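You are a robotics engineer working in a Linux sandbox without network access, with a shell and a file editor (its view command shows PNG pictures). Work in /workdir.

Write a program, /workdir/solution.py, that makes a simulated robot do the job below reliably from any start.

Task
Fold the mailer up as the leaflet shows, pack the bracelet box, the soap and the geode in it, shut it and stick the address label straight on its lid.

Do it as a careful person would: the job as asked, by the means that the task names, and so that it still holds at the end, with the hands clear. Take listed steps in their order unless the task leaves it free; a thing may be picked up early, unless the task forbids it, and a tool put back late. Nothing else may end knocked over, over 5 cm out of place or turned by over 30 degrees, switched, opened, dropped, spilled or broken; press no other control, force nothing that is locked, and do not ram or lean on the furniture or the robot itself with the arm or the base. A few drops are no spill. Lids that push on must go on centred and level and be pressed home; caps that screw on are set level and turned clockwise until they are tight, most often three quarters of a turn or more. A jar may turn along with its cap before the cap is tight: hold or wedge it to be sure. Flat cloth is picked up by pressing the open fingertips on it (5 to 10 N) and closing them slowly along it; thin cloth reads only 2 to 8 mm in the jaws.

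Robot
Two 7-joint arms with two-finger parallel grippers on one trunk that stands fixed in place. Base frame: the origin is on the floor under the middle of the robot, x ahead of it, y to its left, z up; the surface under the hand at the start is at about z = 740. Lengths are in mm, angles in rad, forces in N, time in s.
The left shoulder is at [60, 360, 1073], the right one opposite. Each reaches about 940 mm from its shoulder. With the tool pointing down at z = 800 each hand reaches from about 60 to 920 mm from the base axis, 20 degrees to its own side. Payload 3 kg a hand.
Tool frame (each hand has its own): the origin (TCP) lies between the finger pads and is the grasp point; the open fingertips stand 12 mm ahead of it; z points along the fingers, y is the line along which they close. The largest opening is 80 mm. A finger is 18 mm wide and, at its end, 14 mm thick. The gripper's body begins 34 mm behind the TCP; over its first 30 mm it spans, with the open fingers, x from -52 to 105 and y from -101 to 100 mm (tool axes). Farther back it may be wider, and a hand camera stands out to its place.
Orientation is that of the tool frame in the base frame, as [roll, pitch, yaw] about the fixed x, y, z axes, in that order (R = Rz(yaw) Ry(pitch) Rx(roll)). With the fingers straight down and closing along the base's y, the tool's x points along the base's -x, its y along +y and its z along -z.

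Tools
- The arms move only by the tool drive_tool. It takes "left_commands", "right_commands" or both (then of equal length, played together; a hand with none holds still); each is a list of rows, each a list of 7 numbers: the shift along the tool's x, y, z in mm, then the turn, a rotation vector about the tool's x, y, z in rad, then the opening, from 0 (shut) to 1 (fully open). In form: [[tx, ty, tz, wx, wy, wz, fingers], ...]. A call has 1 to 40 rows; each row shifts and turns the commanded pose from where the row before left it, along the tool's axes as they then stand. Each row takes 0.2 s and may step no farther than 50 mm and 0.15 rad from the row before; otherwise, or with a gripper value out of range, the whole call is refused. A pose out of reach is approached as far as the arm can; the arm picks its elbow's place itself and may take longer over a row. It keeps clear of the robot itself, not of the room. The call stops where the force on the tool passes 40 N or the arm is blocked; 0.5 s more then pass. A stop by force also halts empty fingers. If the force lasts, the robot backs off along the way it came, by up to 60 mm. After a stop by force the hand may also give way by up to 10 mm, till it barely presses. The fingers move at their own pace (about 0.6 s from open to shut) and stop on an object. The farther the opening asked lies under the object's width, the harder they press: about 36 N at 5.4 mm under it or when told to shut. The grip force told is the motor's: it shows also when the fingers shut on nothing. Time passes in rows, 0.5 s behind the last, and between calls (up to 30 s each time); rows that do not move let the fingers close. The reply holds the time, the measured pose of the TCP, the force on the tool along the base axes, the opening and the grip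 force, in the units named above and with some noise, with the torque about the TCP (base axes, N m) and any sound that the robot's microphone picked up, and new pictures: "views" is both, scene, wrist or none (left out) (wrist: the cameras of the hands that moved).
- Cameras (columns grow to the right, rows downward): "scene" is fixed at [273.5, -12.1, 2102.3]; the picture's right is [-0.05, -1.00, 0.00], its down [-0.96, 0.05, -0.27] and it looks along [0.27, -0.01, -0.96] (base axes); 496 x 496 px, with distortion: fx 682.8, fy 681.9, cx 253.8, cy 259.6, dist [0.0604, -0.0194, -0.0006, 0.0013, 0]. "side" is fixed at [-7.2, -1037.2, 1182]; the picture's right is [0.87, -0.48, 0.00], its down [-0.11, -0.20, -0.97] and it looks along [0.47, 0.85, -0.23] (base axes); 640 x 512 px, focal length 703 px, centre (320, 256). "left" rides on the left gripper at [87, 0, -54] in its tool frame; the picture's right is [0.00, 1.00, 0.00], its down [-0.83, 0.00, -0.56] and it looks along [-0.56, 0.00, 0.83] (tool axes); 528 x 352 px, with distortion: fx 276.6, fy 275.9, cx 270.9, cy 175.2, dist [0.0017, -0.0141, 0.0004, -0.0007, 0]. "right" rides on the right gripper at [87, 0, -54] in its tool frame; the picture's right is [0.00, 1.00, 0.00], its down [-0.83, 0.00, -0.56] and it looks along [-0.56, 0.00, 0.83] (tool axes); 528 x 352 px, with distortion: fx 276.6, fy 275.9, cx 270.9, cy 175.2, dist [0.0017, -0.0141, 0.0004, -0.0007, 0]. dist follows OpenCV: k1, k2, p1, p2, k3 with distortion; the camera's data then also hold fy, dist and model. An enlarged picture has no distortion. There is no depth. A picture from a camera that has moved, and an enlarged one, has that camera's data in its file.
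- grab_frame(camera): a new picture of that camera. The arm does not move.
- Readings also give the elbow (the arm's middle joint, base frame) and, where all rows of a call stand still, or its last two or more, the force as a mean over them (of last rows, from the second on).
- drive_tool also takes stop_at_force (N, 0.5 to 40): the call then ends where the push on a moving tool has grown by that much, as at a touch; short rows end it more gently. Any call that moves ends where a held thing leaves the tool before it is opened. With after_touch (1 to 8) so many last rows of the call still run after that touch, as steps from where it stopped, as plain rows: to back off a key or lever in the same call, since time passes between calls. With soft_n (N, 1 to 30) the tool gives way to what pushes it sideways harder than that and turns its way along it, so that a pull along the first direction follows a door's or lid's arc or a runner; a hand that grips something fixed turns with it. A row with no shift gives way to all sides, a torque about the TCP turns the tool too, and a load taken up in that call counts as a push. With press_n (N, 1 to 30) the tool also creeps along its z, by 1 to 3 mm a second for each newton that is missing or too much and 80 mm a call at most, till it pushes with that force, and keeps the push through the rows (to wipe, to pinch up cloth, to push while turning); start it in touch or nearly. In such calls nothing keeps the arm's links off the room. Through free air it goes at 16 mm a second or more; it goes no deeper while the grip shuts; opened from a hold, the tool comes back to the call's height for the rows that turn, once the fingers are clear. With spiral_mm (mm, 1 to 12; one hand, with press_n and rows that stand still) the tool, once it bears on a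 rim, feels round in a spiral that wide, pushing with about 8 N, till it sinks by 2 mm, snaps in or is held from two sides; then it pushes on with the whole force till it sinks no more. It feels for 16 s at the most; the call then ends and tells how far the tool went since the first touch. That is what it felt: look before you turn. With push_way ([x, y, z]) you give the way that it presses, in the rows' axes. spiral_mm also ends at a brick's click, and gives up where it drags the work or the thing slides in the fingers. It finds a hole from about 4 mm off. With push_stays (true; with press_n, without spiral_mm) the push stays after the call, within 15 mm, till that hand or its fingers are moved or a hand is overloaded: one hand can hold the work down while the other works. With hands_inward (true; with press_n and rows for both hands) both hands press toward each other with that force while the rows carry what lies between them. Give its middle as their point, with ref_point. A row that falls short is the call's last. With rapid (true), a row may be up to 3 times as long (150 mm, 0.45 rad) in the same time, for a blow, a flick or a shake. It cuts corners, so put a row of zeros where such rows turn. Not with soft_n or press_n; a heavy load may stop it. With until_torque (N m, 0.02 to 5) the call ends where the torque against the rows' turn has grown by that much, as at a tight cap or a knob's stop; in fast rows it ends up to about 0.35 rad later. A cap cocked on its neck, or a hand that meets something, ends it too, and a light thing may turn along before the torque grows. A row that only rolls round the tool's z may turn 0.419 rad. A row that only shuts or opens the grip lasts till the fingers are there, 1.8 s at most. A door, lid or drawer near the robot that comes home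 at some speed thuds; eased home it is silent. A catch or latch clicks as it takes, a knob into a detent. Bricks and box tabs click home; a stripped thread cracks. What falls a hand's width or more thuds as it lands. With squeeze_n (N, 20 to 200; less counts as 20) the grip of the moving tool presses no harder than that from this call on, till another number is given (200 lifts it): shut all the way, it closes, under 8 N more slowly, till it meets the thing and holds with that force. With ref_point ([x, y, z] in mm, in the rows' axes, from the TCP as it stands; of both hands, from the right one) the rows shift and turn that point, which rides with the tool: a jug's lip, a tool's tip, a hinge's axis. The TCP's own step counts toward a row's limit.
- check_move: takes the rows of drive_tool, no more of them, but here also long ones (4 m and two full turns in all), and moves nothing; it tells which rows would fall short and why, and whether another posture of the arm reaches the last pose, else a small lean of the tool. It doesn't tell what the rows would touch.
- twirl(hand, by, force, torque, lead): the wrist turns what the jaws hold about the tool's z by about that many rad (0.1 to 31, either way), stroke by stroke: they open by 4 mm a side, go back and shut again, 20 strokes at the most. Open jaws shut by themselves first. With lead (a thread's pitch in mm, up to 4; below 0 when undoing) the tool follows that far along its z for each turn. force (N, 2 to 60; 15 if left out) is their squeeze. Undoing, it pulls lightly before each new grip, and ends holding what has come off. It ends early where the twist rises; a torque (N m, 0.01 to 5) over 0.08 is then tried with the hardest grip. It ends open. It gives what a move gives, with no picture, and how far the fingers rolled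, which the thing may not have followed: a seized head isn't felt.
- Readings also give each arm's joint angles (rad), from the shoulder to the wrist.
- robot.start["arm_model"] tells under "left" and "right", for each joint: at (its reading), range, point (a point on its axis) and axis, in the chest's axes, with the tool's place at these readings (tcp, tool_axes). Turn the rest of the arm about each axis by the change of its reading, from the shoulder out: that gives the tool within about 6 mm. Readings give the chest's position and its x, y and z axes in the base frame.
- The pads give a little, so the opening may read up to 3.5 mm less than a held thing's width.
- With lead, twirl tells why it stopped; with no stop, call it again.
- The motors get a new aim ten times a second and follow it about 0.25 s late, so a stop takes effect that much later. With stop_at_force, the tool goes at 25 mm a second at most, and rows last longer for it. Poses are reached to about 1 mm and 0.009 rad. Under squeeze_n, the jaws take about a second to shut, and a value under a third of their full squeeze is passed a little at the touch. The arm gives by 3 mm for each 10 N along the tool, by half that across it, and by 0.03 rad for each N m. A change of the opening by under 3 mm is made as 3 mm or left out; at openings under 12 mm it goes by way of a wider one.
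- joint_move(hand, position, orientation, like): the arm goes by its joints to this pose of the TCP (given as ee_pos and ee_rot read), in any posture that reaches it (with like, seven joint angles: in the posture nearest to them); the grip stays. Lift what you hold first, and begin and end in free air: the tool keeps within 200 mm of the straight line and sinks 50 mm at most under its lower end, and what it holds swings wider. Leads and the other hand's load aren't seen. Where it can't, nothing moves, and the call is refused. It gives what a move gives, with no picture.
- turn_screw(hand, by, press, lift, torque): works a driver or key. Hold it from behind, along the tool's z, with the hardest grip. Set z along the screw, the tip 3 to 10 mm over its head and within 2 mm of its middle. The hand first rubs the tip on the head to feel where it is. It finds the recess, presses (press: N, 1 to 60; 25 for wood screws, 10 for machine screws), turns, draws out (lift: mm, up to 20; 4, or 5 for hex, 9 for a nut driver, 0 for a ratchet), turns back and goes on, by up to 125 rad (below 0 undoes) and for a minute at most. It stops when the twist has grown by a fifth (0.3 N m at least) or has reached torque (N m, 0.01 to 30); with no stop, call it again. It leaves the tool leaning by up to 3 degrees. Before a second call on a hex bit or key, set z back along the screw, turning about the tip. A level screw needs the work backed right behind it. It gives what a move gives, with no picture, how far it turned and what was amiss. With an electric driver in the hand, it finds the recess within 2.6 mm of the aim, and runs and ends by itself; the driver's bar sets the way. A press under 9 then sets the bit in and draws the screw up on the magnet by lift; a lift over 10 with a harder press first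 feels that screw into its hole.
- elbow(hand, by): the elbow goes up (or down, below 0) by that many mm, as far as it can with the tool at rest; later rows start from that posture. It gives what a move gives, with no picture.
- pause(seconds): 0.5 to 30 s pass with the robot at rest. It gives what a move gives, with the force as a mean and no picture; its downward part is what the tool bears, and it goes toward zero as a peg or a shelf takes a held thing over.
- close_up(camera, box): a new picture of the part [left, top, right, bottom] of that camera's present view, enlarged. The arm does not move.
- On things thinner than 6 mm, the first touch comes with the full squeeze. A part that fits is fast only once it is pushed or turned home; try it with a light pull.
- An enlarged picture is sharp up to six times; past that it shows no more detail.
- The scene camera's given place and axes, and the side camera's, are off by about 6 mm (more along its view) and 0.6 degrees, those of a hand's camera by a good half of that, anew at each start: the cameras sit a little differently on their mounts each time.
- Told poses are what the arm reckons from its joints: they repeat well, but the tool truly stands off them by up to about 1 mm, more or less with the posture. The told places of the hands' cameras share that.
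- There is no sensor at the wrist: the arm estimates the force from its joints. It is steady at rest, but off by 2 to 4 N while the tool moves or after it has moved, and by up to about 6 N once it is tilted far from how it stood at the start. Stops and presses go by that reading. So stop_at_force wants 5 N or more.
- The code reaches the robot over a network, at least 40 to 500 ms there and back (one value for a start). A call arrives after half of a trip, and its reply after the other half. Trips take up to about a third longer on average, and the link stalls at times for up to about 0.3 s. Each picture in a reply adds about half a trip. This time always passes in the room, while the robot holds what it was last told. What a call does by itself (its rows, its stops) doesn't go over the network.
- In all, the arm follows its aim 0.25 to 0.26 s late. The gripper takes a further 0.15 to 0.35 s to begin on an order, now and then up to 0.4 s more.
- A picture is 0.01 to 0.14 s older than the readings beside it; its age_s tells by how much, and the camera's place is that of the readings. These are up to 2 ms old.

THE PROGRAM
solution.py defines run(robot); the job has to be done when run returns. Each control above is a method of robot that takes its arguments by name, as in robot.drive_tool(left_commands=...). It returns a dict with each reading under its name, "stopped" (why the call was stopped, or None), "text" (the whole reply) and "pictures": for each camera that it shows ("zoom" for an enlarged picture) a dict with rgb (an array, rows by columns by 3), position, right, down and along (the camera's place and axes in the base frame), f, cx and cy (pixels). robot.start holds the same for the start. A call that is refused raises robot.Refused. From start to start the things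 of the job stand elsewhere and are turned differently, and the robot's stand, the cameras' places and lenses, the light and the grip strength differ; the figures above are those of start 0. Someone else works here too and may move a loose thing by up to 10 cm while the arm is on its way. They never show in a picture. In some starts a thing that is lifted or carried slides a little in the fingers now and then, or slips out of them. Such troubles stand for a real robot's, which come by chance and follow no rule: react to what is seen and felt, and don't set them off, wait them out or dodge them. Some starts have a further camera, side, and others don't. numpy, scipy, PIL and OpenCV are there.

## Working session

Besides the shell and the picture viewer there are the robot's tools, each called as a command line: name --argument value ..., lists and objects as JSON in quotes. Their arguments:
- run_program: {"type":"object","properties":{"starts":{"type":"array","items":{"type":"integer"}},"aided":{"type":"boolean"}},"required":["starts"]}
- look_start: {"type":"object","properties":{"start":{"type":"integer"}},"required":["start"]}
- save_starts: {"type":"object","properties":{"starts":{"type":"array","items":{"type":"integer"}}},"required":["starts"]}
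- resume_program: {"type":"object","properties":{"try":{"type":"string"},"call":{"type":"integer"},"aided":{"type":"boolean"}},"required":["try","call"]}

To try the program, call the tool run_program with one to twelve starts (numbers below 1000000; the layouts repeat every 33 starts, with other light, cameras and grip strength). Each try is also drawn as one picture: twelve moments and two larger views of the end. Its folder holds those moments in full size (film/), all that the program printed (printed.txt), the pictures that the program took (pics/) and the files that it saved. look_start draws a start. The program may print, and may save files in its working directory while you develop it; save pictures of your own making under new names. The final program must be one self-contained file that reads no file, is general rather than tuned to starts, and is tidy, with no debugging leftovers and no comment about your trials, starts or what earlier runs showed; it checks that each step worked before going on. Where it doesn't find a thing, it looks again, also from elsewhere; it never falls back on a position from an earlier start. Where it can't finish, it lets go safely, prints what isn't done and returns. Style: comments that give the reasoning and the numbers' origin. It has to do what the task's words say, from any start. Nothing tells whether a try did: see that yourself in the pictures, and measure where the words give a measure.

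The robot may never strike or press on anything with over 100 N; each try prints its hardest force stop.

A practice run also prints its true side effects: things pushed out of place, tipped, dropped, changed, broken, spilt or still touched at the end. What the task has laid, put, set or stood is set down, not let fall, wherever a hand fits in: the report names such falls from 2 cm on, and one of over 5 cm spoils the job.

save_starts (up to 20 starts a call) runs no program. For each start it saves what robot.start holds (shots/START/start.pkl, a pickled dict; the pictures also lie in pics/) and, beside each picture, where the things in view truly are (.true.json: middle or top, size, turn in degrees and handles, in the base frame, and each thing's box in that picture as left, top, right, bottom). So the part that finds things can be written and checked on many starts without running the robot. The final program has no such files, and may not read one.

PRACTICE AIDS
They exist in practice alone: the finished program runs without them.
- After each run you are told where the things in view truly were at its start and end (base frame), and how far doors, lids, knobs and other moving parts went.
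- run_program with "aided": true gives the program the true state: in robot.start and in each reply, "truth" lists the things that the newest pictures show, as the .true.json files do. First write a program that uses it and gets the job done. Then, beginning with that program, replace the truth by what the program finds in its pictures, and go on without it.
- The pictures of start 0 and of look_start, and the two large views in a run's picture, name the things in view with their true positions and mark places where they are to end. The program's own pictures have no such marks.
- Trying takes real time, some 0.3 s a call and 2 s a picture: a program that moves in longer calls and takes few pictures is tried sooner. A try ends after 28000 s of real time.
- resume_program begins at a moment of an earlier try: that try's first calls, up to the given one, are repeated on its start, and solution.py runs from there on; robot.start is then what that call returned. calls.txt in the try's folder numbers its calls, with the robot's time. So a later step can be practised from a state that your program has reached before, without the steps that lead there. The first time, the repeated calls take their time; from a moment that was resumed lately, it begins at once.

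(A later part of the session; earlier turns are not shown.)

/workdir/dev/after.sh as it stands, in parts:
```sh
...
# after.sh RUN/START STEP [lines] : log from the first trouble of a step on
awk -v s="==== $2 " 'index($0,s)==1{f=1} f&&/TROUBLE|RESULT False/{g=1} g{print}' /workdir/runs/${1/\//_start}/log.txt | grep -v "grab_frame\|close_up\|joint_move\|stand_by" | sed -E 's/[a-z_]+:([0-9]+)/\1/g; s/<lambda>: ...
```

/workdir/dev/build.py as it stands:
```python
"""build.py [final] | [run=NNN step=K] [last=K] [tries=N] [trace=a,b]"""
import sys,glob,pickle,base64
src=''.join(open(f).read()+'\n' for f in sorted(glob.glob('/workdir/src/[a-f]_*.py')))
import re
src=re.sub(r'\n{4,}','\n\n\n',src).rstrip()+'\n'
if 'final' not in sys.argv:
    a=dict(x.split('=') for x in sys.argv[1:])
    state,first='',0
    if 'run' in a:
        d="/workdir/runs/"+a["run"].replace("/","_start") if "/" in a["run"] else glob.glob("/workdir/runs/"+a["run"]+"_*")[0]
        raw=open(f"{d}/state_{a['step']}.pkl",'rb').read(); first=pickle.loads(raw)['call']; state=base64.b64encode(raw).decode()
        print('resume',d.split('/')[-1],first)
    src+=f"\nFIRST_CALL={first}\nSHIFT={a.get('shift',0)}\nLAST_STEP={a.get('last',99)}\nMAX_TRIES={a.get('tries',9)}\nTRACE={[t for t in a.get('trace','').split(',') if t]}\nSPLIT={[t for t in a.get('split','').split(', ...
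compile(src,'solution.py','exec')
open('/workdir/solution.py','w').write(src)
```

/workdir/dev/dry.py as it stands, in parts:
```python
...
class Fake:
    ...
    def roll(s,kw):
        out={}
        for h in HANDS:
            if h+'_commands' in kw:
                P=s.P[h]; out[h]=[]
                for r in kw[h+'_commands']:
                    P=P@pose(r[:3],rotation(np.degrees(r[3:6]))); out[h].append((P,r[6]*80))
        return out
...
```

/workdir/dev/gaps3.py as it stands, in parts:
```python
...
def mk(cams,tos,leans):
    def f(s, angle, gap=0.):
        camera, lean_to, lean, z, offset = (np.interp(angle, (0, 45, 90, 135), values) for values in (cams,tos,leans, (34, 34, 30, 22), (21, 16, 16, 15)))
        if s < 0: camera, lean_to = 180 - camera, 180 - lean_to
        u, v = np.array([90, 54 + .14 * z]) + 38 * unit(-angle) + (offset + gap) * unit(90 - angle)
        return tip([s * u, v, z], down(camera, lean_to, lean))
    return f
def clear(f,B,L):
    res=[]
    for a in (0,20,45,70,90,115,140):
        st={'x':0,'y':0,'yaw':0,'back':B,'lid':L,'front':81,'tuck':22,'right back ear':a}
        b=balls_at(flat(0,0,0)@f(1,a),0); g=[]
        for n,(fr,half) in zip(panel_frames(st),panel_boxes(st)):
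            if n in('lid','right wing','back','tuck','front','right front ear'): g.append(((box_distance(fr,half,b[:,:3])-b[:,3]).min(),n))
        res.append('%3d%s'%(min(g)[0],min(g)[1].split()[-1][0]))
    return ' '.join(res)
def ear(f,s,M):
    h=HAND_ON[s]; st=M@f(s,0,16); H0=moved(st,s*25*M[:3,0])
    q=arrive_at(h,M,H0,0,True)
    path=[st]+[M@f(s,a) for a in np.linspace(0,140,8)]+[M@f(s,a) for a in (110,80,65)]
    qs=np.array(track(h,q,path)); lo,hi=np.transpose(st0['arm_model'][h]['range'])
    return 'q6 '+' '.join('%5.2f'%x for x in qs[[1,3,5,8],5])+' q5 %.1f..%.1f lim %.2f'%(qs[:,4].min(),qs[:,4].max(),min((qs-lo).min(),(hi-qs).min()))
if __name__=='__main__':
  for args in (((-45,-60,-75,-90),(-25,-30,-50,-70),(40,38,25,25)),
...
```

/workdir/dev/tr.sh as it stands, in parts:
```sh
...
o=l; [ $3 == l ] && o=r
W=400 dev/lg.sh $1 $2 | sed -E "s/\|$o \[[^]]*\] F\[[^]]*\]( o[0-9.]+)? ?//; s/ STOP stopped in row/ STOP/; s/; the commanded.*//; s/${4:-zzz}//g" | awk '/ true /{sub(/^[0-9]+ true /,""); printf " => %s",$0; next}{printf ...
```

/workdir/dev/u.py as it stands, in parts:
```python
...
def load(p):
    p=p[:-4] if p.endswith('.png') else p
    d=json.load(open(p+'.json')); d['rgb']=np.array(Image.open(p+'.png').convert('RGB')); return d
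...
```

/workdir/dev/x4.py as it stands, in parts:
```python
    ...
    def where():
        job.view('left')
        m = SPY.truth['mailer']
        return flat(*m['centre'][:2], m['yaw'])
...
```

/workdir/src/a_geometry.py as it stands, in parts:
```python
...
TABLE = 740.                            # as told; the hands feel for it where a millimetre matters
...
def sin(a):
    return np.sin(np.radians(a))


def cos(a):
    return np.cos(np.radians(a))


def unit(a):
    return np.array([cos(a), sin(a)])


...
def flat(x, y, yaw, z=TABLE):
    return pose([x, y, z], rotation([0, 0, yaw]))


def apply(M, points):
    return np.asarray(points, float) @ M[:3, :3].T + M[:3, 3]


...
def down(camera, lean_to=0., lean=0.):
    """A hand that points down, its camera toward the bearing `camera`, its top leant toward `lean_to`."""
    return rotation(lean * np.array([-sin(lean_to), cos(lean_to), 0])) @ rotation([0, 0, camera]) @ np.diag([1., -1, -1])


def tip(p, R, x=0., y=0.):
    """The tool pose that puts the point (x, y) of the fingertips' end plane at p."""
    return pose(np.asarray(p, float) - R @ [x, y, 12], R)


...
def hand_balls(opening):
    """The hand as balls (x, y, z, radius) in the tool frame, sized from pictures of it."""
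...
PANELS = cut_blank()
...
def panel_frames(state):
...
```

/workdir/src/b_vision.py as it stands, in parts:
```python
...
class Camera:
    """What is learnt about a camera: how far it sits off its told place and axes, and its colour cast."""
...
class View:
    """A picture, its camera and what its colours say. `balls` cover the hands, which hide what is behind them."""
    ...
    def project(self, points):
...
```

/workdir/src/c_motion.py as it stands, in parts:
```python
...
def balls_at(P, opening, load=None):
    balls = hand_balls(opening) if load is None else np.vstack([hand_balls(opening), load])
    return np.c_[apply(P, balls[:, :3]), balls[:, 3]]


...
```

View /tmp/look.png

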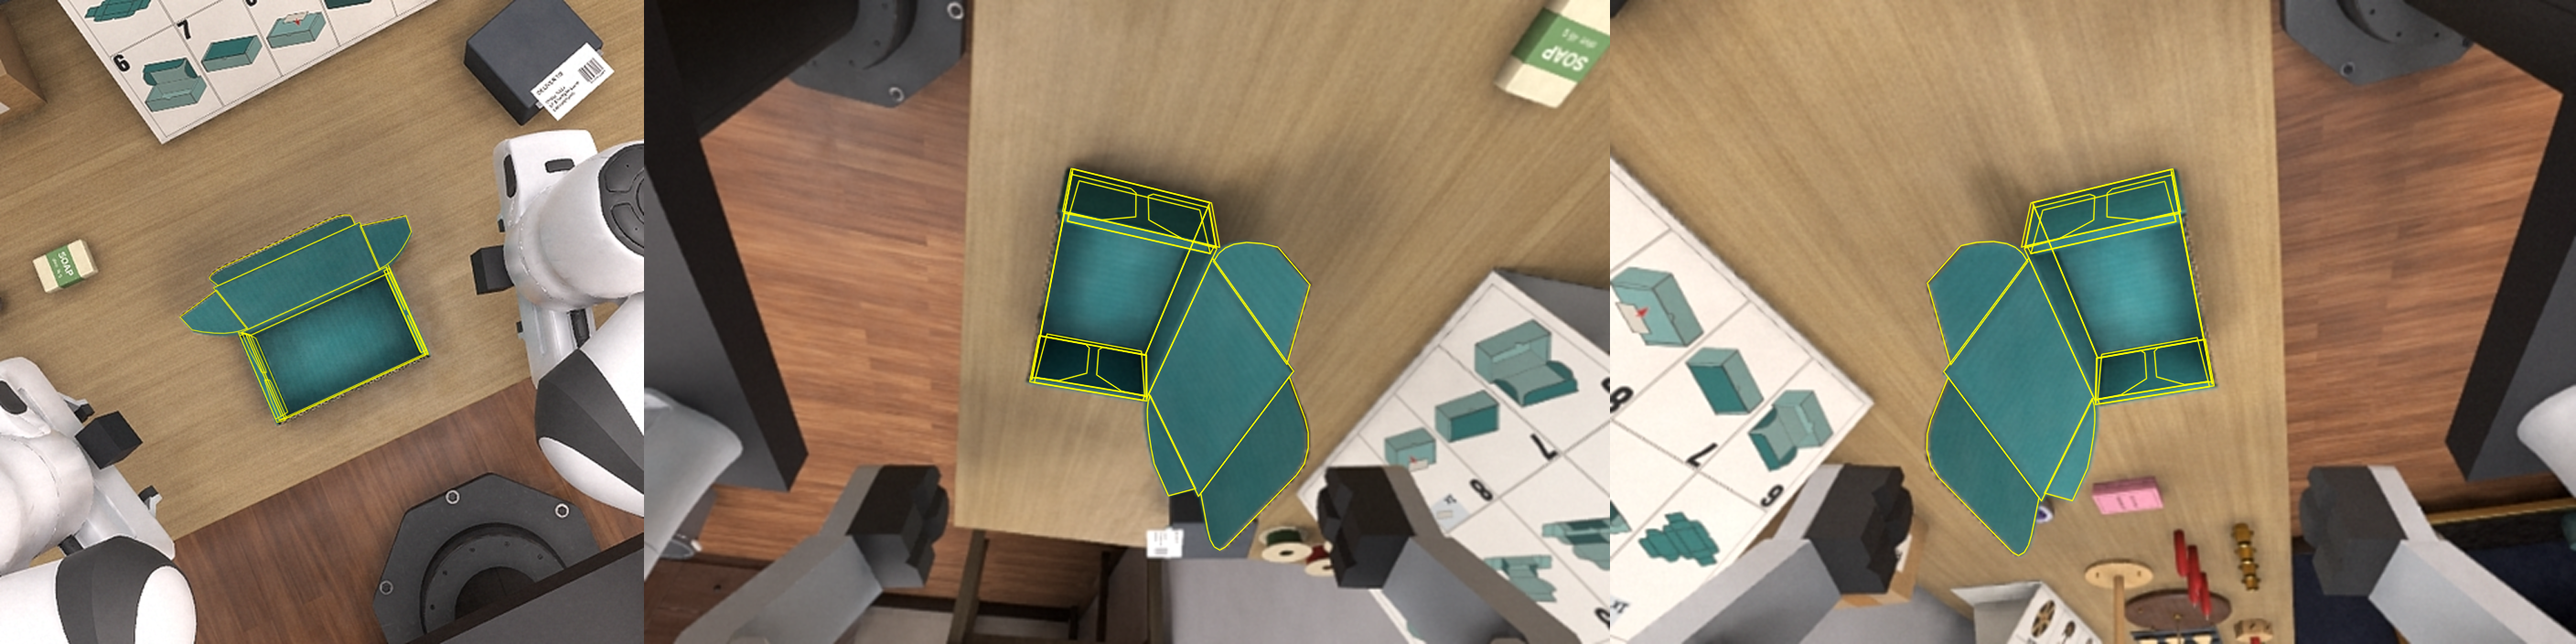

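```bash
cd /workdir && sed -n 105,270p src/b_vision.py; grep -n "OUTLINE" -B1 -A3 src/a_geometry.py | head -40; sed -n '/^def panel_frames/,/^def panel_boxes/p' src/a_geometry.py
```

```text
# ---------------------------------------------------------------- finding the mailer

def overlap_score(views, around):
    """A function that tells how much teal, less how much table, a state's silhouette covers (mm^2 per view)."""
    gains = []
    for view in views:
        gain = np.where(view.teal, 1, np.where(view.warm, -1, -.15 * view.clear)).astype(np.float32)
        gain = cv2.resize(gain, (view.shape[1] // 2, view.shape[0] // 2), interpolation=cv2.INTER_AREA)
        gains.append(gain * (2 * view.project(around)[1] / view.focal[0]) ** 2 / len(views))

    def score(state):
        frames = panel_frames(state)
        return sum(float(gain[view.silhouette(frames, 2) > 0].sum()) for view, gain in zip(views, gains))
    return score


def climb(score, guess, spread):
    """Pattern search over the entries named in `spread`, held weakly to the guess."""
    ways = [{name: 1} for name in spread]
    ways += [{PANELS[name][0]: 1, name: -1} for name in spread if name in PANELS and PANELS[name][0] in spread]

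    def value(state):
        return score(state) - 15 * sum(((state[name] - guess[name]) / spread[name]) ** 2 for name in spread)
    guess = {**dict.fromkeys(spread, 0.), **guess}
    best, most = guess, value(guess)
    for share in (1, .5, .25, .12):
        for _ in range(6):
            before = most
            for way in ways:
                step = share * min(spread[name] for name in way)
                for sign in (1, -1):
                    state = {**best, **{name: best[name] + sign * step * k for name, k in way.items()}}
                    worth = value(state)
                    if worth > most:
                        best, most = state, worth
                        break
            if most == before:
                break
    return best, most


def match_edges(view, state, reach):
    """Pairs points of the model's outline with the nearest step from teal to table across it."""
    frames = panel_frames(state)
    covered = view.silhouette(frames)
    eye = view.frame()[:3, 3]
    rows = []
    for index, (name, frame) in enumerate(frames.items()):
        sight = eye - apply(frame, OUTLINE[name].mean(0))
        facing = sight @ frame[:3, 2] / np.linalg.norm(sight)
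        if abs(facing) < .15:
            continue
        local, outward, crease = RIM[name][:, :3].copy(), RIM[name][:, 3:6], RIM[name][:, 6]
        local[:, 2] += np.sign(facing) * CARD / 2 * (1 - crease)       # cut edges are brown: only the face is teal
        pixels, depth = view.project(apply(frame, local))
        along = view.project(apply(frame, local + np.cross(outward, [0, 0, 1])))[0] - pixels
        normal = along[:, ::-1] * [1, -1] / (np.linalg.norm(along, axis=1, keepdims=True) + 1e-9)
        normal *= np.sign(((view.project(apply(frame, local + outward))[0] - pixels) * normal).sum(1, keepdims=True))
        bulge = crease * CARD / 2 * view.focal[0] / np.maximum(depth, 10)
        rows.append(np.c_[np.full(len(local), index), local, normal, pixels + normal * bulge[:, None], bulge][depth > 60])
    rows = np.vstack(rows)
    rows = rows[lookup(covered, (rows[:, 6:8] + 3 * rows[:, 4:6])[None])[0] < .1]
    offsets = np.arange(-reach - 3, reach + 3.1, .5)
    pixels = rows[:, None, 6:8] + offsets[:, None] * rows[:, None, 4:6]
    tealness, teal, warm = (lookup(image, pixels) for image in (view.tealness, view.teal, view.warm))
    fall = (tealness[:, 4:-8] - tealness[:, 8:-4])
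    valid = (teal[:, 1:-11] > .5) & (warm[:, 11:-1] > .5)
    best = np.argmax(valid * fall / (1 + (offsets[6:-6] / reach) ** 2), 1)
    each = np.arange(len(rows))
    near = np.clip(best[:, None] + np.arange(-3, 4), 0, fall.shape[1] - 1)
    weight = np.maximum(fall[each[:, None], near] - .5 * fall[each, best][:, None], 0) + 1e-9
    found = (weight * offsets[6:-6][near]).sum(1) / weight.sum(1)
    good = valid[each, best] & (fall[each, best] > 8)
    rows[:, 6:8] += rows[:, 4:6] * (found - rows[:, 8])[:, None]
    return rows[good]


def fit_edges(views, state, spread, cameras=()):
    """Refines the entries of the state named in `spread`, and the given cameras' errors, on the outline's edges.

    Returns the state and the share of the edge points that lie within a pixel and a half of the model."""
    names = list(spread)
    prior = np.r_[[state.get(name, 0.) for name in names], np.zeros(6 * len(cameras))]
    sigma = np.concatenate([[spread[name] for name in names]] + [camera.spread for camera in cameras])
    x = np.concatenate([prior[:len(names)]] + [camera.error for camera in cameras])

    def unpack(x):
        for camera, error in zip(cameras, x[len(names):].reshape(-1, 6)):
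            camera.error = error
        return {**state, **dict(zip(names, x))}

    def misses(x):
        frames = np.array(list(panel_frames(unpack(x)).values()))
        parts = []
        for view, rows in zip(views, matches):
            frame = frames[rows[:, 0].astype(int)]
            points = np.einsum('nij,nj->ni', frame[:, :3, :3], rows[:, 1:4]) + frame[:, :3, 3]
            parts.append(((view.project(points)[0] - rows[:, 6:8]) * rows[:, 4:6]).sum(1))
        return np.concatenate(parts)

    for reach in (12, 9, 6, 4, 3, 3):
        matches = [match_edges(view, unpack(x), reach) for view in views]
        miss = misses(x)
        if len(miss) < 20:
            return unpack(x), 0.
        slope = np.stack([misses(x + .01 * step) - miss for step in np.eye(len(x))], 1) / .01
        change = np.zeros(len(x))
        for _ in range(5):
            weight = .3 / (1 + ((miss + slope @ change) / (reach / 4)) ** 2) ** 2
            change = np.linalg.solve(slope.T @ (weight[:, None] * slope) + np.diag(sigma ** -2.),
                                     -slope.T @ (weight * miss) - (x - prior) / sigma ** 2)
        x = x + change
    matches = [match_edges(view, unpack(x), 8) for view in views]
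    return unpack(x), float(np.mean(np.abs(misses(x)) < 1.5))


def agreement(views, state):
    """How well the state's silhouette and the teal around it coincide (0 to 1), over all views."""
    frames = panel_frames(state)
    shared = either = 0
    for view in views:
        covered = view.silhouette(frames) > 0
        labels = ndimage.label(view.teal)[0]
        teal = np.isin(labels, np.unique(labels[covered & view.teal]))
        shared += (covered & teal).sum()
        either += (teal | covered & view.warm).sum()
    return shared / max(either, 1)


def follow(views, guesses, spread):
    """The mailer's state, searched near the guesses and, if it may have moved, around them. None if nothing fits."""
    score = overlap_score(views, middle_of(guesses[0]))
    for wide in (False, True):
        if wide and 'x' in spread:
            steps = np.arange(-150, 151, 30)
            guesses = sorted(({**guess, 'x': guess['x'] + x, 'y': guess['y'] + y, 'yaw': guess['yaw'] + turn} for guess in guesses
                              for x in steps for y in steps for turn in range(-45, 46, 15)), key=score)[:-4:-1]
        scaled = {name: size * (2.5 if wide else 1) for name, size in spread.items()}
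        states, scores = zip(*(climb(score, guess, scaled) for guess in guesses))
        # Card before card does not show in the outline, so the first guess wins unless another is clearly better.
        state, share = fit_edges(views, states[np.argmax(scores) if max(scores) > scores[0] + 60 else 0], spread)
        if share > .5 and agreement(views, state) > .92:
            return state
    return None


def find_blank(views):
    """Tries the flat blank at every place and turn on a map of the teal that the views show."""
    cell = 6.
    points = plane((600, 0), 540, cell, TABLE + CARD)
    gain = sum(view.sample(view.teal * 1. - view.warm - .3 * (view.clear & ~view.teal & ~view.warm), points) for view in views)
    best = None
    for yaw in range(-180, 180, 3):
        stencil = np.zeros((101, 101), np.float32)
        for corners in OUTLINE.values():
            cv2.fillConvexPoly(stencil, np.int32((apply(flat(0, 0, yaw), corners)[:, 1::-1] / cell + 50) * 8), 1, shift=3)
        scores = cv2.filter2D(gain.astype(np.float32), -1, stencil, borderType=cv2.BORDER_CONSTANT) / stencil.sum()
        where = np.unravel_index(np.argmax(scores), scores.shape)
        if best is None or scores[where] > best[0]:
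            best = scores[where], {'x': points[where][0], 'y': points[where][1], 'yaw': float(yaw)}
    return best[1] if best[0] > .4 else None


# ---------------------------------------------------------------- finding the other things
152-PANELS = cut_blank()
153:OUTLINE = {name: np.c_[panel[3], np.full(len(panel[3]), CARD / 2)] for name, panel in PANELS.items()}
154-
155-
156-def rim_samples(name):
157-    """Points along a panel's rim, with the rim's outward normal and whether the rim is a crease there."""
158:    corners = OUTLINE[name]
159-    creases = [(point, way) for other, (parent, point, way, _) in PANELS.items() if parent and name in (other, parent)]
160-    rows = []
161-    for a, b in zip(corners, np.roll(corners, -1, 0)):
--
192-def panel_boxes(state):
193:    return [(frame @ pose((OUTLINE[name].max(0) + OUTLINE[name].min(0)) / 2), np.ptp(OUTLINE[name], axis=0) / 2 + [0, 0, CARD / 2])
194-            for name, frame in panel_frames(state).items()]
195-
196-
197-def middle_of(state):
198:    points = np.vstack([apply(frame, OUTLINE[name]) for name, frame in panel_frames(state).items()])
199-    return (points.max(0) + points.min(0)) / 2
200-
201-
def panel_frames(state):
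    frames = {'base': frame_of(state)}
    for name, (parent, point, way, _) in PANELS.items():
        if parent:
            frames[name] = frames[parent]
            if state.get(name):
                R = rotation(np.array([way[1], -way[0], 0]) * state[name])
                hinge = np.array([*point, CARD / 2])
                frames[name] = frames[parent] @ pose(hinge - R @ hinge, R)
    return frames


def panel_boxes(state):
```

```bash
cd /workdir && python3 dev/build.py run=098/12 step=7 last=7 split=push_back_ear trace=push_back_ear tries=1
```

```text
resume 098_start12 329
```

resume_program --try "098_start12" --call 329 --aided true

```text
start 12: the program ran to its end; ended at 720 s after 91 calls; force stops 4, the hardest at 42 N; side effects: none; picture: runs/099_start12/film.png
truly, at the start (base frame, mm): mailer middle [523.0, -6.0, 742.0], turned -117.0 degrees; bracelet box middle [411.0, 269.0, 749.0], turned -81.0 degrees; mailer inside top [526.0, -8.0, 743.0], turned -117.0 degrees; soap middle [521.0, 308.0, 749.0], turned -27.0 degrees; geode middle [655.0, 153.0, 752.0], turned -61.0 degrees; address label middle [597.0, -401.0, 815.0], turned -81.0 degrees; mailer right back ear middle [544.0, -144.0, 741.0], turned to 0.0 degrees (shut 90.0, open 0.0); mailer left inner wall middle [607.0, 160.0, 742.0], turned to 0.0 degrees (shut 90.0, open 0.0); mailer right lid wing middle [623.0, -173.0, 741.0], turned to 0.0 degrees (shut 90.0, open 0.0); mailer left front ear middle [501.0, 132.0, 742.0], turned to -0.0 degrees (shut 90.0, open 0.0); red candle middle [519.0, 554.0, 774.0], turned -90.0 degrees; mailer right outer wall middle [467.0, -115.0, 742.0], turned to -0.0 degrees (shut 90.0, open 0.0); mailer back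 wall middle [597.0, -44.0, 741.0], turned to 0.0 degrees (shut 90.0, open 0.0); mailer left wall top middle [592.0, 132.0, 742.0], turned to -0.0 degrees (shut 90.0, open 0.0); mailer right wall top middle [453.0, -144.0, 742.0], turned to -0.0 degrees (shut 90.0, open 0.0); mailer lid middle [669.0, -80.0, 741.0], turned to -0.0 degrees (shut 90.0, open 0.0)
truly, at the end (base frame, mm): mailer middle [481.0, 58.0, 742.0], turned -93.0 degrees; bracelet box middle [644.0, 500.0, 749.0], turned -90.0 degrees; mailer inside top [485.0, 58.0, 743.0], turned -93.0 degrees; soap middle [631.0, 370.0, 749.0], turned 180.0 degrees; geode middle [735.0, 310.0, 749.0], turned -178.0 degrees; address label middle [597.0, -401.0, 815.0], turned -81.0 degrees; mailer left lid wing middle [589.0, 155.0, 841.0], turned to 0.3 degrees (shut 90.0, open 0.0); mailer right lid wing middle [577.0, -51.0, 841.0], turned to 0.4 degrees (shut 90.0, open 0.0); mailer tuck flap middle [619.0, 50.0, 908.0], turned to 16.9 degrees (shut 90.0, open 0.0); mailer lid middle [583.0, 52.0, 840.0], turned to -16.4 degrees (shut 90.0, open 0.0); mailer left back ear middle [550.0, 168.0, 768.0], turned to -0.3 degrees (shut 90.0, open 0.0); mailer left front ear middle [430.0, 175.0, 769.0], turned to 1.4 degrees (shut 90.0, open 0.0); mailer right back ear middle [524.0, -53.0, 772.0], turned to 36.9 degrees (shut 90.0, open 0.0); mailer left wall top middle [490.0, 213.0, 742.0], turned to 0.1 degrees (shut 90.0, open 0.0); mailer left inner wall middle [492.0, 244.0, 742.0], turned to -0.0 degrees (shut 90.0, open 0.0); mailer left outer wall middle [489.0, 180.0, 742.0], turned to -0.0 degrees (shut 90.0, open 0.0)
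truly, parts that move: mailer right back ear turns from 90 (shut) to 0 (open) degrees: 0 at the start, 0 to 66.5 on the way, 36.9 at the end; mailer left inner wall turns from 90 (shut) to 0 (open) degrees: 0 at the start, 0 to 0.4 on the way, -0 at the end; mailer right lid wing turns from 90 (shut) to 0 (open) degrees: 0 at the start, -0.2 to 1.1 on the way, 0.4 at the end; mailer left front ear turns from 90 (shut) to 0 (open) degrees: -0 at the start, -8.3 to 1.5 on the way, 1.4 at the end; mailer right outer wall turns from 90 (shut) to 0 (open) degrees: -0 at the start, -11.6 to 0.1 on the way, 0 at the end; mailer back wall turns from 90 (shut) to 0 (open) degrees: 0 at the start, 0 to 132.1 on the way, 62.5 at the end; mailer left wall top turns from 90 (shut) to 0 (open) degrees: -0 at the start, -0.4 to 0.1 on the way, 0.1 at the end; mailer right wall top turns from 90 (shut) to 0 (open) degrees: -0 at the start, -0 to 4.7 on the way, 0.5 at the end
fold the right ears: the holding hand was jolted
FAILED at 7 fold the right ears
420 calls, 718 s, real 141 s
```

```bash
cd /workdir && grep -v "grab_frame\|joint_move" runs/099_start12/log.txt | sed -E 's/ +/ /g; s/\[ /[/g; s/^([0-9]+) [0-9]+s [a-z_]+:[0-9]+>[a-z_]+:/\1 /; s/the force on the tool.*//; s/ o[0-9.]+//g' | cut -c1-150 | sed -n 6,66p
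```

```text
338 1728 travel 19 |l [497. 208.9 755.2] F[-2 2 33] e-133f |r [592.8 -130.3 782.8] F[0 -2 0] e24
339 true x=499 y=30 yaw=-90 lfe=-1
340 1729 move 2 |l [497. 208.9 755.2] F[-2 1 33] |r [592.3 -112.9 782.6] F[0 -2 -1]
341 true x=499 y=30 yaw=-90 lfe=-1
342 1729 move 1 |l [497. 208.9 755.2] F[-2 1 33] |r [592.5 -104.6 782.2] F[1 -2 0]
343 true x=499 y=30 yaw=-90 lfe=-1
344 1731 move 2 |l [497. 208.9 755.2] F[-1 2 32] |r [576.8 -105.2 782.8] F[3 -1 1]
345 true x=499 y=30 yaw=-90 lfe=-1 rbe=9
346 1731 move 2 |l [497. 208.9 755.2] F[-1 1 32] |r [565.7 -108.2 782.9] F[3 0 0]
347 true x=499 y=30 yaw=-90 lfe=-1 rbe=13
348 1731 move 2 |l [497. 208.9 755.2] F[-2 2 33] |r [553.8 -108.2 783. ] F[3 -1 0]
349 true x=499 y=30 yaw=-90 lfe=-1 rbe=23
350 1731 move 2 |l [497. 208.9 755.2] F[-1 1 32] |r [543.4 -105.1 783.3] F[3 -3 1]
351 true x=499 y=30 yaw=-90 lfe=-1 rbe=40
352 1731 move 2 |l [497. 208.9 755.2] F[-1 1 32] |r [533.5 -101.2 783.1] F[1 -5 2]
353 true x=499 y=30 yaw=-90 lfe=-1 lo=1 rbe=51 ro=-2
354 1731 move 2 |l [497. 208.9 755.2] F[2 2 31] |r [527.9 -97.3 784.1] F[4 -14 5]
355 true x=499 y=30 yaw=-90 lfe=-1 lo=2 rbe=56 rw=1 ro=-9 rt=3 ri=3
356 1731 move 2 |l [496.3 211. 755. ] F[0 6 33] |r [524.4 -93.5 786.1] F[6 -24 7]
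357 true x=498 y=32 yaw=-90 lo=3 rbe=58 rfe=-1 ro=-12 rt=5 ri=4
358 1731 move 2 |l [496.7 212.6 755.4] F[0 2 6] |r [523.8 -89.2 786.6] F[1 0 0] STOP stopped in row 2 (left hand): 
359 true x=482 y=53 yaw=-94 lfe=-1 rbe=34 ri=1
360 1731 move 2 |l [496.7 212.4 755.4] F[0 4 11] |r [524.8 -91.7 786.3] F[1 -1 -1]
361 true x=482 y=53 yaw=-94 lfe=-1 rbe=35 ri=1
362 1731 move 2 |l [496.7 212.4 755.3] F[-2 4 17] |r [524.7 -91.7 786.3] F[1 -1 -1]
363 true x=482 y=53 yaw=-94 lfe=-1 rbe=35 ri=1
364 1731 move 2 |l [496.7 212.4 755.3] F[0 5 22] |r [524.7 -91.8 786.3] F[1 0 -1]
365 true x=482 y=53 yaw=-94 lfe=-1 rbe=35 ri=1
366 1731 move 2 |l [496.7 212.4 755.3] F[-1 6 28] |r [524.5 -91.8 786.4] F[1 -1 -1]
367 true x=482 y=53 yaw=-94 lfe=-1 rbe=35 ri=1
368 1731 move 2 |l [496.7 212.4 755.3] F[0 8 33] |r [524.5 -91.7 786.4] F[1 -1 -1]
369 true x=482 y=53 yaw=-94 lfe=-1 rbe=35 ri=1
370 1731 move 1 |l [496.7 212.4 755.2] F[-1 8 36] |r [524.5 -91.8 786.4] F[1 0 -1]
371 true x=482 y=53 yaw=-94 lfe=-1 rbe=35 ri=1
372 1731 move 2 |l [496.7 212.4 755.2] F[-2 9 36] |r [541.6 -96. 785.3] F[-1 0 0]
373 true x=482 y=53 yaw=-94 lfe=-1 rbe=30 ri=1
374 1731 move 2 |l [496.7 212.4 755.2] F[-1 8 36] |r [559.4 -101.3 784.2] F[0 -1 0]
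375 true x=482 y=53 yaw=-94 lfe=-1 rbe=30 ri=1
376 1731 move 2 |l [496.7 212.4 755.2] F[0 9 35] |r [576.8 -105.7 783.8] F[0 -1 -1]
377 true x=482 y=53 yaw=-94 lfe=-1 rbe=30 ri=1
378 1731 move 2 |l [496.7 212.3 755.2] F[-1 8 36] |r [577.5 -108.2 782.5] F[2 -1 0]
379 true x=482 y=53 yaw=-94 lfe=-1 rbe=30 ri=1
380 1731 move 2 |l [496.7 212.3 755.2] F[-1 8 36] |r [566.8 -111.3 782.8] F[2 -2 0]
381 true x=482 y=53 yaw=-94 lfe=-1 rbe=30 ri=1
382 1731 move 2 |l [496.7 212.3 755.2] F[0 8 35] |r [554.2 -110.9 783.4] F[2 -1 0]
383 true x=482 y=53 yaw=-94 lfe=-1 rbe=30 ri=1
384 1731 move 2 |l [496.7 212.3 755.2] F[-1 9 35] |r [543.8 -107.3 783.6] F[0 -1 0]
385 true x=482 y=53 yaw=-94 lfe=-1 rbe=30 ri=1
386 1731 move 2 |l [496.7 212.3 755.2] F[-1 8 36] |r [534.6 -103. 783.1] F[1 -1 0]
387 true x=482 y=53 yaw=-94 lfe=-1 rbe=30 ri=1
388 1731 move 2 |l [496.7 212.3 755.2] F[0 7 35] |r [525.9 -95.2 782.5] F[1 -2 -1]
389 true x=482 y=53 yaw=-94 lfe=-1 rbe=32 ri=1
390 1731 move 2 |l [496.7 212.3 755.2] F[-1 9 35] |r [519.6 -86.9 782.5] F[0 -6 4]
391 true x=482 y=53 yaw=-94 lfe=-1 rbe=44 ri=1
392 1731 move 2 |l [496.8 212.4 755.3] F[0 8 35] |r [514.8 -78.8 784.7] F[-7 -11 13]
393 true x=484 y=53 yaw=-93 lfe=-1 rbe=58 ri=1
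394 1731 move 2 |l [496.6 212.4 755.4] F[0 1 4] |r [514.1 -67.8 779.6] F[0 -1 0] STOP stopped in row 2 (left hand): 
395 true x=482 y=59 yaw=-93 lfe=2 rbe=65 ri=1
396 1731 move 2 |l [496.6 212.4 755.4] F[-2 2 10] |r [514.4 -69.2 779.7] F[0 -1 0]
397 true x=482 y=59 yaw=-93 lfe=2 rbe=65 ri=1
398 1731 move 2 |l [496.7 212.4 755.3] F[-5 5 18] |r [514.2 -69.2 779.9] F[0 -1 0]
```

```bash
cd /workdir && python3 - <<'E'
exec(open('/workdir/dev/tv.py').read())
print(PANELS['right back ear'], PANELS['right outer'][3])
fs=sorted((p for p in glob.glob("/workdir/runs/099_start12/pics/*.png") if '/000_' not in p),key=lambda p:int(p.split('/')[-1].split('_')[0]))
print([f.split('/')[-1] for f in fs[:16]])
ims=[]
for k in (4,6,8,10,11,12):
    j=json.load(open(fs[k][:-4]+'.json')); j['rgb']=np.array(Image.open(fs[k]).convert('RGB'))
    v=View(j,Camera('scene'),np.zeros((1,4))); c=v.project(np.array([540,-30,770.]))[0].astype(int)
    ims.append(cv2.resize(j['rgb'][c[1]-70:c[1]+70,c[0]-70:c[0]+70],None,fx=3.6,fy=3.6,interpolation=cv2.INTER_CUBIC))
Image.fromarray(np.vstack([np.hstack(ims[:3]),np.hstack(ims[3:])])).save('/tmp/s.png')
E
ls runs/099_start12/film
```

```text
('back', (90, 0), (1, 0), [(90, 56.8), (135.2, 56.8), (139.2, 61), (139.2, 93.5), (114.3, 107.7), (90, 109.3)]) [(93, -55.3), (151, -55.3), (151, 55.3), (93, 55.3)]
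['377_right.png', '379_scene.png', '387_scene.png', '389_scene.png', '391_scene.png', '393_scene.png', '395_scene.png', '397_scene.png', '399_scene.png', '401_scene.png', '403_scene.png', '405_scene.png', '407_scene.png', '409_scene.png', '411_scene.png', '413_scene.png']
00_0s.png
01_79s.png
02_214s.png
03_419s.png
04_640s.png
05_654s.png
06_665s.png
07_679s.png
08_685s.png
09_690s.png
10_697s.png
11_720s.png
```

View /tmp/s.png

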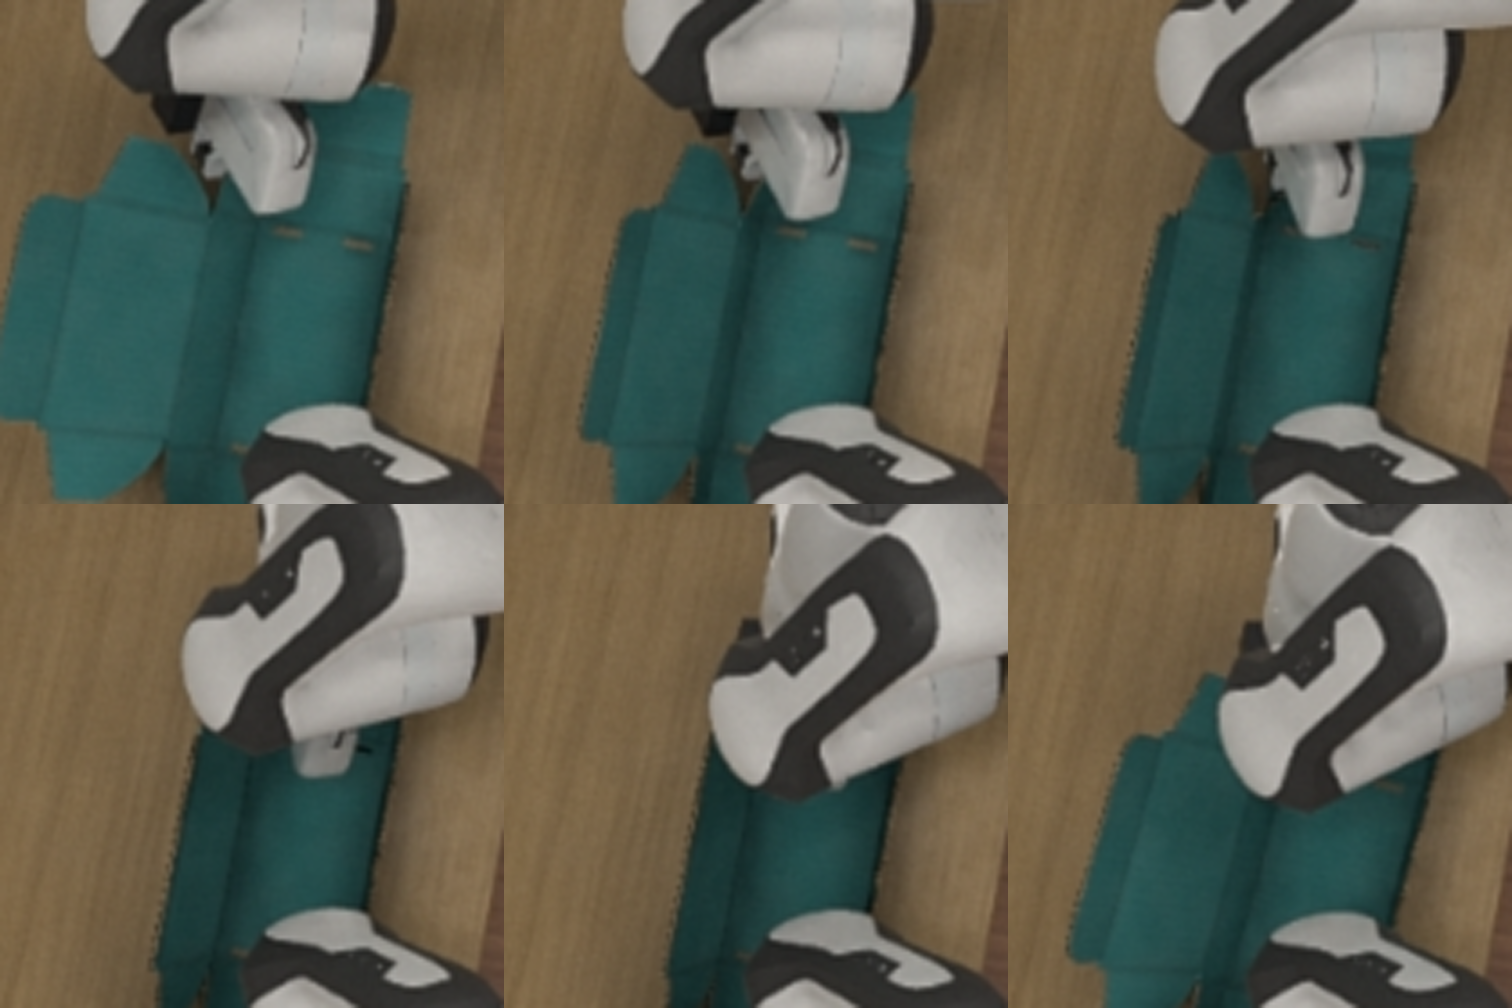

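```bash
cd /workdir && cat > /tmp/f.py <<'E'
exec(open('/workdir/dev/gaps3.py').read().replace("__main__","x"))
def dist(name,st,b):
    fr=panel_frames(st)[name]; P=apply(np.linalg.inv(fr),b[:,:3])
    d2=np.array([max(0,-cv2.pointPolygonTest(np.float32(PANELS[name][3]),(float(p[0]),float(p[1])),True)) for p in P])
    d=np.hypot(d2,np.maximum(abs(P[:,2]-1.5)-1.5,0))-b[:,3]; return d.min(),d.argmin()
def sweep(f,B,L,angles=(0,14,28,42,56,70,84,100,120,140)):
    res=[]
    for a in angles:
        st={'x':0,'y':0,'yaw':0,'back':B,'lid':L,'tuck':18}
        b=balls_at(flat(0,0,0)@f(1,a),0)
        (d,k),n=min((dist(n,st,b),n) for n in ('right wing','lid','tuck'))
        res.append('%3d/%2d%s'%(d,k,n.split()[-1][0]))
    return ' '.join(res)
V={'orig':((-45,-60,-75,-90),(-25,-30,-50,-70),(40,38,25,25)),'v2':((-45,-60,-75,-90),(-10,-15,-30,-50),(40,36,22,14)),'v3':((-55,-65,-75,-90),(-18,-15,-30,-50),(44,37,22,14))}
if __name__=='__main__':
  for n,args in V.items():
    f=mk(*args); print(n,args)
    for B,L in ((66,-16),(80,-16),(90,-16),(100,-16),(110,-16),(110,-8)): print('  ',B,L,sweep(f,B,L))
  print(np.round(hand_balls(0)).astype(int).tolist())
E
python3 /tmp/f.py; grep -h "mailer back wall\|right outer" runs/099_start12/pics/40[135]_scene*.json | head -3
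```

```text
orig ((-45, -60, -75, -90), (-25, -30, -50, -70), (40, 38, 25, 25))
   66 -16  23/25w  32/25w  39/ 0w  46/ 0w  50/ 0w  54/ 0w  56/25w  57/ 0l  57/ 3l  54/25w
   80 -16   6/25w  13/25w  20/25w  25/25w  29/25w  32/25w  35/25w  38/25w  39/25w  36/25w
   90 -16   7/25w   9/25w  11/25w  13/25w  13/25w  15/25w  18/25w  21/25w  23/25w  20/25w
   100 -16   0/12w   7/12w  12/25w   8/25w   1/25w  -3/25w   0/25w   3/25w   6/25w   3/25w
   110 -16  -8/13w  -5/12w   0/12w   5/11w   4/25w  -9/25w -16/25w -15/25w -12/25w -15/25w
   110 -8 -14/13w  -8/12w  -6/12w   0/12w   1/11w  -2/25w -10/26w -15/26w -17/26w -17/26w
v2 ((-45, -60, -75, -90), (-10, -15, -30, -50), (40, 36, 22, 14))
   66 -16  16/25w  24/25w  30/25w  36/25w  40/25w  43/25w  44/25w  45/25w  43/25w  37/25w
   80 -16   9/25w  12/25w  14/25w  17/25w  17/25w  19/25w  22/25w  25/25w  23/25w  17/25w
   90 -16   7/12w  15/12w  13/25w  10/25w   5/25w   2/25w   5/25w   8/25w   7/25w   1/25w
   100 -16  -3/12w   1/12w   7/12w  12/11w   3/25w  -7/25w -13/25w  -9/25w -10/25w -15/25w
   110 -16 -16/13w -10/13w  -6/12w  -3/12w  -1/11w   1/11w  -5/26w -10/26w -10/26w -14/28t
   110 -8 -14/13w -16/13w -10/13w  -9/12w  -6/20w  -8/19w  -6/18w  -7/18w  -9/28w -26/28t
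v3 ((-55, -65, -75, -90), (-18, -15, -30, -50), (44, 37, 22, 14))
   66 -16  24/25w  29/25w  33/25w  36/25w  40/25w  43/25w  44/25w  45/25w  43/25w  37/25w
   80 -16  17/25w  19/25w  20/25w  19/25w  18/25w  19/25w  22/25w  25/25w  23/25w  17/25w
   90 -16   8/12w  15/12w  19/25w  14/25w   7/25w   3/25w   5/25w   8/25w   7/25w   1/25w
   100 -16  -3/12w   1/12w   6/12w  11/12w   6/25w  -5/25w -13/25w  -9/25w -10/25w -15/25w
   110 -16 -18/13w -12/13w  -6/12w  -5/12w  -1/11w   0/11w  -5/26w -10/26w -10/26w -14/28t
   110 -8 -17/13w -19/13w -13/13w -11/12w  -8/20w  -8/19w  -6/18w  -7/18w  -9/28w -26/28t
[[0, 7, 3, 9], [0, 10, -10, 9], [0, 16, -25, 11], [0, -7, 3, 9], [0, -10, -10, 9], [0, -16, -25, 11], [0, -80, -54, 21], [0, -60, -54, 21], [0, -40, -54, 21], [0, -20, -54, 21], [0, 0, -54, 21], [0, 20, -54, 21], [0, 40, -54, 21], [0, 60, -54, 21], [0, 80, -54, 21], [0, -75, -82, 27], [0, -50, -82, 27], [0, -25, -82, 27], [0, 0, -82, 27], [0, 25, -82, 27], [0, 50, -82, 27], [0, 75, -82, 27], [92, 0, -67, 19], [70, 0, -82, 9], [50, 0, -95, 9], [-40, 0, -65, 17], [-40, 0, -82, 17], [3, -55, -135, 30], [0, 0, -135, 46], [0, 0, -170, 46], [0, 0, -205, 54], [0, 0, -245, 54]]
```

```bash
cd /workdir && cat > dev/earopt.py <<'E'
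exec(open('/workdir/dev/gaps3.py').read().replace("__main__","x"))
def boxpts(x,y,z,d=9):
    g=np.stack(np.meshgrid(*[np.linspace(a,b,max(2,int((b-a)/d)+1)) for a,b in (x,y,z)]),-1).reshape(-1,3)
    on=np.zeros(len(g),bool)
    for k,(a,b) in enumerate((x,y,z)): on|=np.isclose(g[:,k],a)|np.isclose(g[:,k],b)
    return g[on]
cyl=lambda r,z0,z1:np.array([[r*cos(a),r*sin(a),z] for a in range(0,360,20) for z in np.arange(z0,z1+1,15)])
BODY=np.vstack([boxpts((-18,18),(-98,98),(-58,-35),12),boxpts((-27,27),(-98,98),(-103,-62),14),boxpts((78,105),(-14,14),(-82,-52)),boxpts((-52,-28),(-17,17),(-92,-55),8),cyl(46,-185,-110),cyl(55,-260,-185),boxpts((-20,25),(-85,-40),(-160,-110),20)])
FINGER=np.vstack([boxpts((-8,8),(-13,13),(-8,12),5),boxpts((-9,9),(-18,18),(-22,-10),5),boxpts((-10,10),(-25,25),(-34,-22),6)])
def planes(name):
    c=np.array(PANELS[name][3],float); e=np.roll(c,-1,0)-c; n=e[:,::-1]*[1,-1]; n/=np.linalg.norm(n,axis=1,keepdims=True); n*=np.sign(((c-c.mean(0))*n).sum(1,keepdims=True))
    return n,(n*c).sum(1)
PL={n:planes(n) for n in PANELS}
def pdist(name,Finv,P):
    P=apply(Finv,P); n,c=PL[name]
    return np.hypot(np.maximum((P[:,:2]@n.T-c).max(1),0),np.maximum(abs(P[:,2]-1.5)-1.5,0)).min()
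def states(a):
    Bs=(60,75,86,96) if a<90 else (58,72,86)
    return [{n:np.linalg.inv(f) for n,f in panel_frames({'x':0,'y':0,'yaw':0,'back':B,'lid':L,'tuck':18,'front':80}).items() if n in('right wing','lid','tuck','front','right front ear','back')} for B in Bs for L in (-24,-10)]
ANG=(0,15,30,45,60,75,88,105,122,140); ST={a:states(a) for a in ANG}; M0=flat(0,0,0)
def mk2(cams,tos,leans,zs,offs,knots=(0,45,90,135),r=38):
    def f(s, angle, gap=0.):
        camera, lean_to, lean, z, offset = (np.interp(angle, knots, values) for values in (cams,tos,leans,zs,offs))
        if s < 0: camera, lean_to = 180 - camera, 180 - lean_to
        u, v = np.array([90, 54 + .14 * z]) + r * unit(-angle) + (offset + gap) * unit(90 - angle)
        return tip([s * u, v, z], down(camera, lean_to, lean))
    return f
def contact(f,a,B=82):
    """how far the finger is from the ear (<0 inside), and where"""
    P=apply(np.linalg.inv(panel_frames({'x':0,'y':0,'yaw':0,'back':B,'right back ear':a})['right back ear']),apply(M0@f(1,a),FINGER))
    n,c=PL['right back ear']; ins=(P[:,:2]@n.T-c).max(1)<1
    if not ins.any(): return 99,0,0
    k=np.argmax(np.where(ins,P[:,2],-99)); return -P[k,2],P[k,0]-90,P[k,1]-54
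def clearance(f,names=('right wing','lid','tuck','front','right front ear','back')):
    w=[];t=[]
    for a in ANG:
        P=apply(M0@f(1,a),BODY); t.append(P[:,2].min()-TABLE-3)
        w.append(min(pdist(n,s[n],P) for s in ST[a] for n in names))
    return np.array(w),np.array(t)
Z=(34,34,30,22);O=(21,16,16,15)
V={'orig':((-45,-60,-75,-90),(-25,-30,-50,-70),(40,38,25,25),Z,O),'v2':((-45,-60,-75,-90),(-10,-15,-30,-50),(40,36,22,14),Z,O),'v3':((-55,-65,-75,-90),(-18,-15,-30,-50),(44,37,22,14),Z,O)}
def report(args):
    f=mk2(*args); w,t=clearance(f); print(args); print('   card ',np.rint(w).astype(int),' table',np.rint(t).astype(int)); print('   contact',' '.join('%d/r%d/h%d'%contact(f,a) for a in (0,30,45,60,90,115,140)))
    return f
def wrists(f):
    for x,y in ((470,-30),(470,200),(570,200),(610,-30)):
        M=flat(x,y,-90); print('    ',x,y,'L',ear(f,-1,M),'| R',ear(f,1,M))
if __name__=='__main__':
    for n,args in V.items(): print(n); f=report(args)
    wrists(mk2(*V['orig'])); print(); wrists(mk2(*V['v3']))
E
python3 dev/earopt.py
```

```text
orig
((-45, -60, -75, -90), (-25, -30, -50, -70), (40, 38, 25, 25), (34, 34, 30, 22), (21, 16, 16, 15))
   card  [ 2  4  6  3  0  2  1 13 13 12]  table [14 16 18 21 28 35 41 39 36 33]
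   contact 0/r42/h42 0/r46/h36 0/r41/h28 1/r44/h25 0/r34/h29 0/r38/h24 0/r43/h21
v2
((-45, -60, -75, -90), (-10, -15, -30, -50), (40, 36, 22, 14), (34, 34, 30, 22), (21, 16, 16, 15))
   card  [0 4 7 4 0 0 0 9 9 5]  table [20 21 21 21 27 34 39 42 44 46]
   contact 2/r41/h41 1/r40/h31 0/r42/h30 1/r44/h28 0/r34/h29 0/r38/h23 0/r42/h20
v3
((-55, -65, -75, -90), (-18, -15, -30, -50), (44, 37, 22, 14), (34, 34, 30, 22), (21, 16, 16, 15))
   card  [0 5 7 8 1 0 0 9 9 5]  table [13 14 15 16 24 32 39 42 44 46]
   contact 2/r38/h41 1/r38/h32 0/r41/h31 1/r44/h28 0/r34/h29 0/r38/h23 0/r42/h20
     470 -30 L q6  0.41  0.35  0.04 -0.15 q5 1.9..2.8 lim 0.09 | R q6  0.50  0.43  0.12 -0.06 q5 1.8..2.8 lim 0.09
     470 200 L q6  0.63  0.57  0.27  0.10 q5 1.5..2.6 lim 0.24 | R q6 -0.49 -0.58 -0.58 -0.58 q5 0.9..2.2 lim 0.00
     570 200 L q6  0.57  0.49  0.18 -0.04 q5 1.2..2.1 lim 0.54 | R q6 -0.01 -0.14  0.06  0.26 q5 0.9..1.1 lim 0.43
     610 -30 L q6  0.26  0.15  0.00  0.04 q5 1.1..1.4 lim 0.56 | R q6  0.33  0.23  0.01 -0.04 q5 1.2..1.5 lim 0.51

     470 -30 L q6  0.55  0.45  0.14  0.12 q5 1.0..1.8 lim 0.59 | R q6  0.63  0.53  0.22  0.07 q5 1.1..1.8 lim 0.60
     470 200 L q6  0.76  0.67  0.35  0.05 q5 1.4..1.6 lim 0.52 | R q6  0.20  0.09  0.03  0.34 q5 0.8..1.9 lim 0.52
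     570 200 L q6  0.72  0.66  0.37  0.19 q5 0.9..1.2 lim 0.74 | R q6  0.14  0.18  0.20  0.47 q5 0.7..1.2 lim 0.71
     610 -30 L q6  0.44  0.41  0.25  0.34 q5 0.8..1.3 lim 0.82 | R q6  0.50  0.47  0.26  0.29 q5 0.8..1.3 lim 0.80
```

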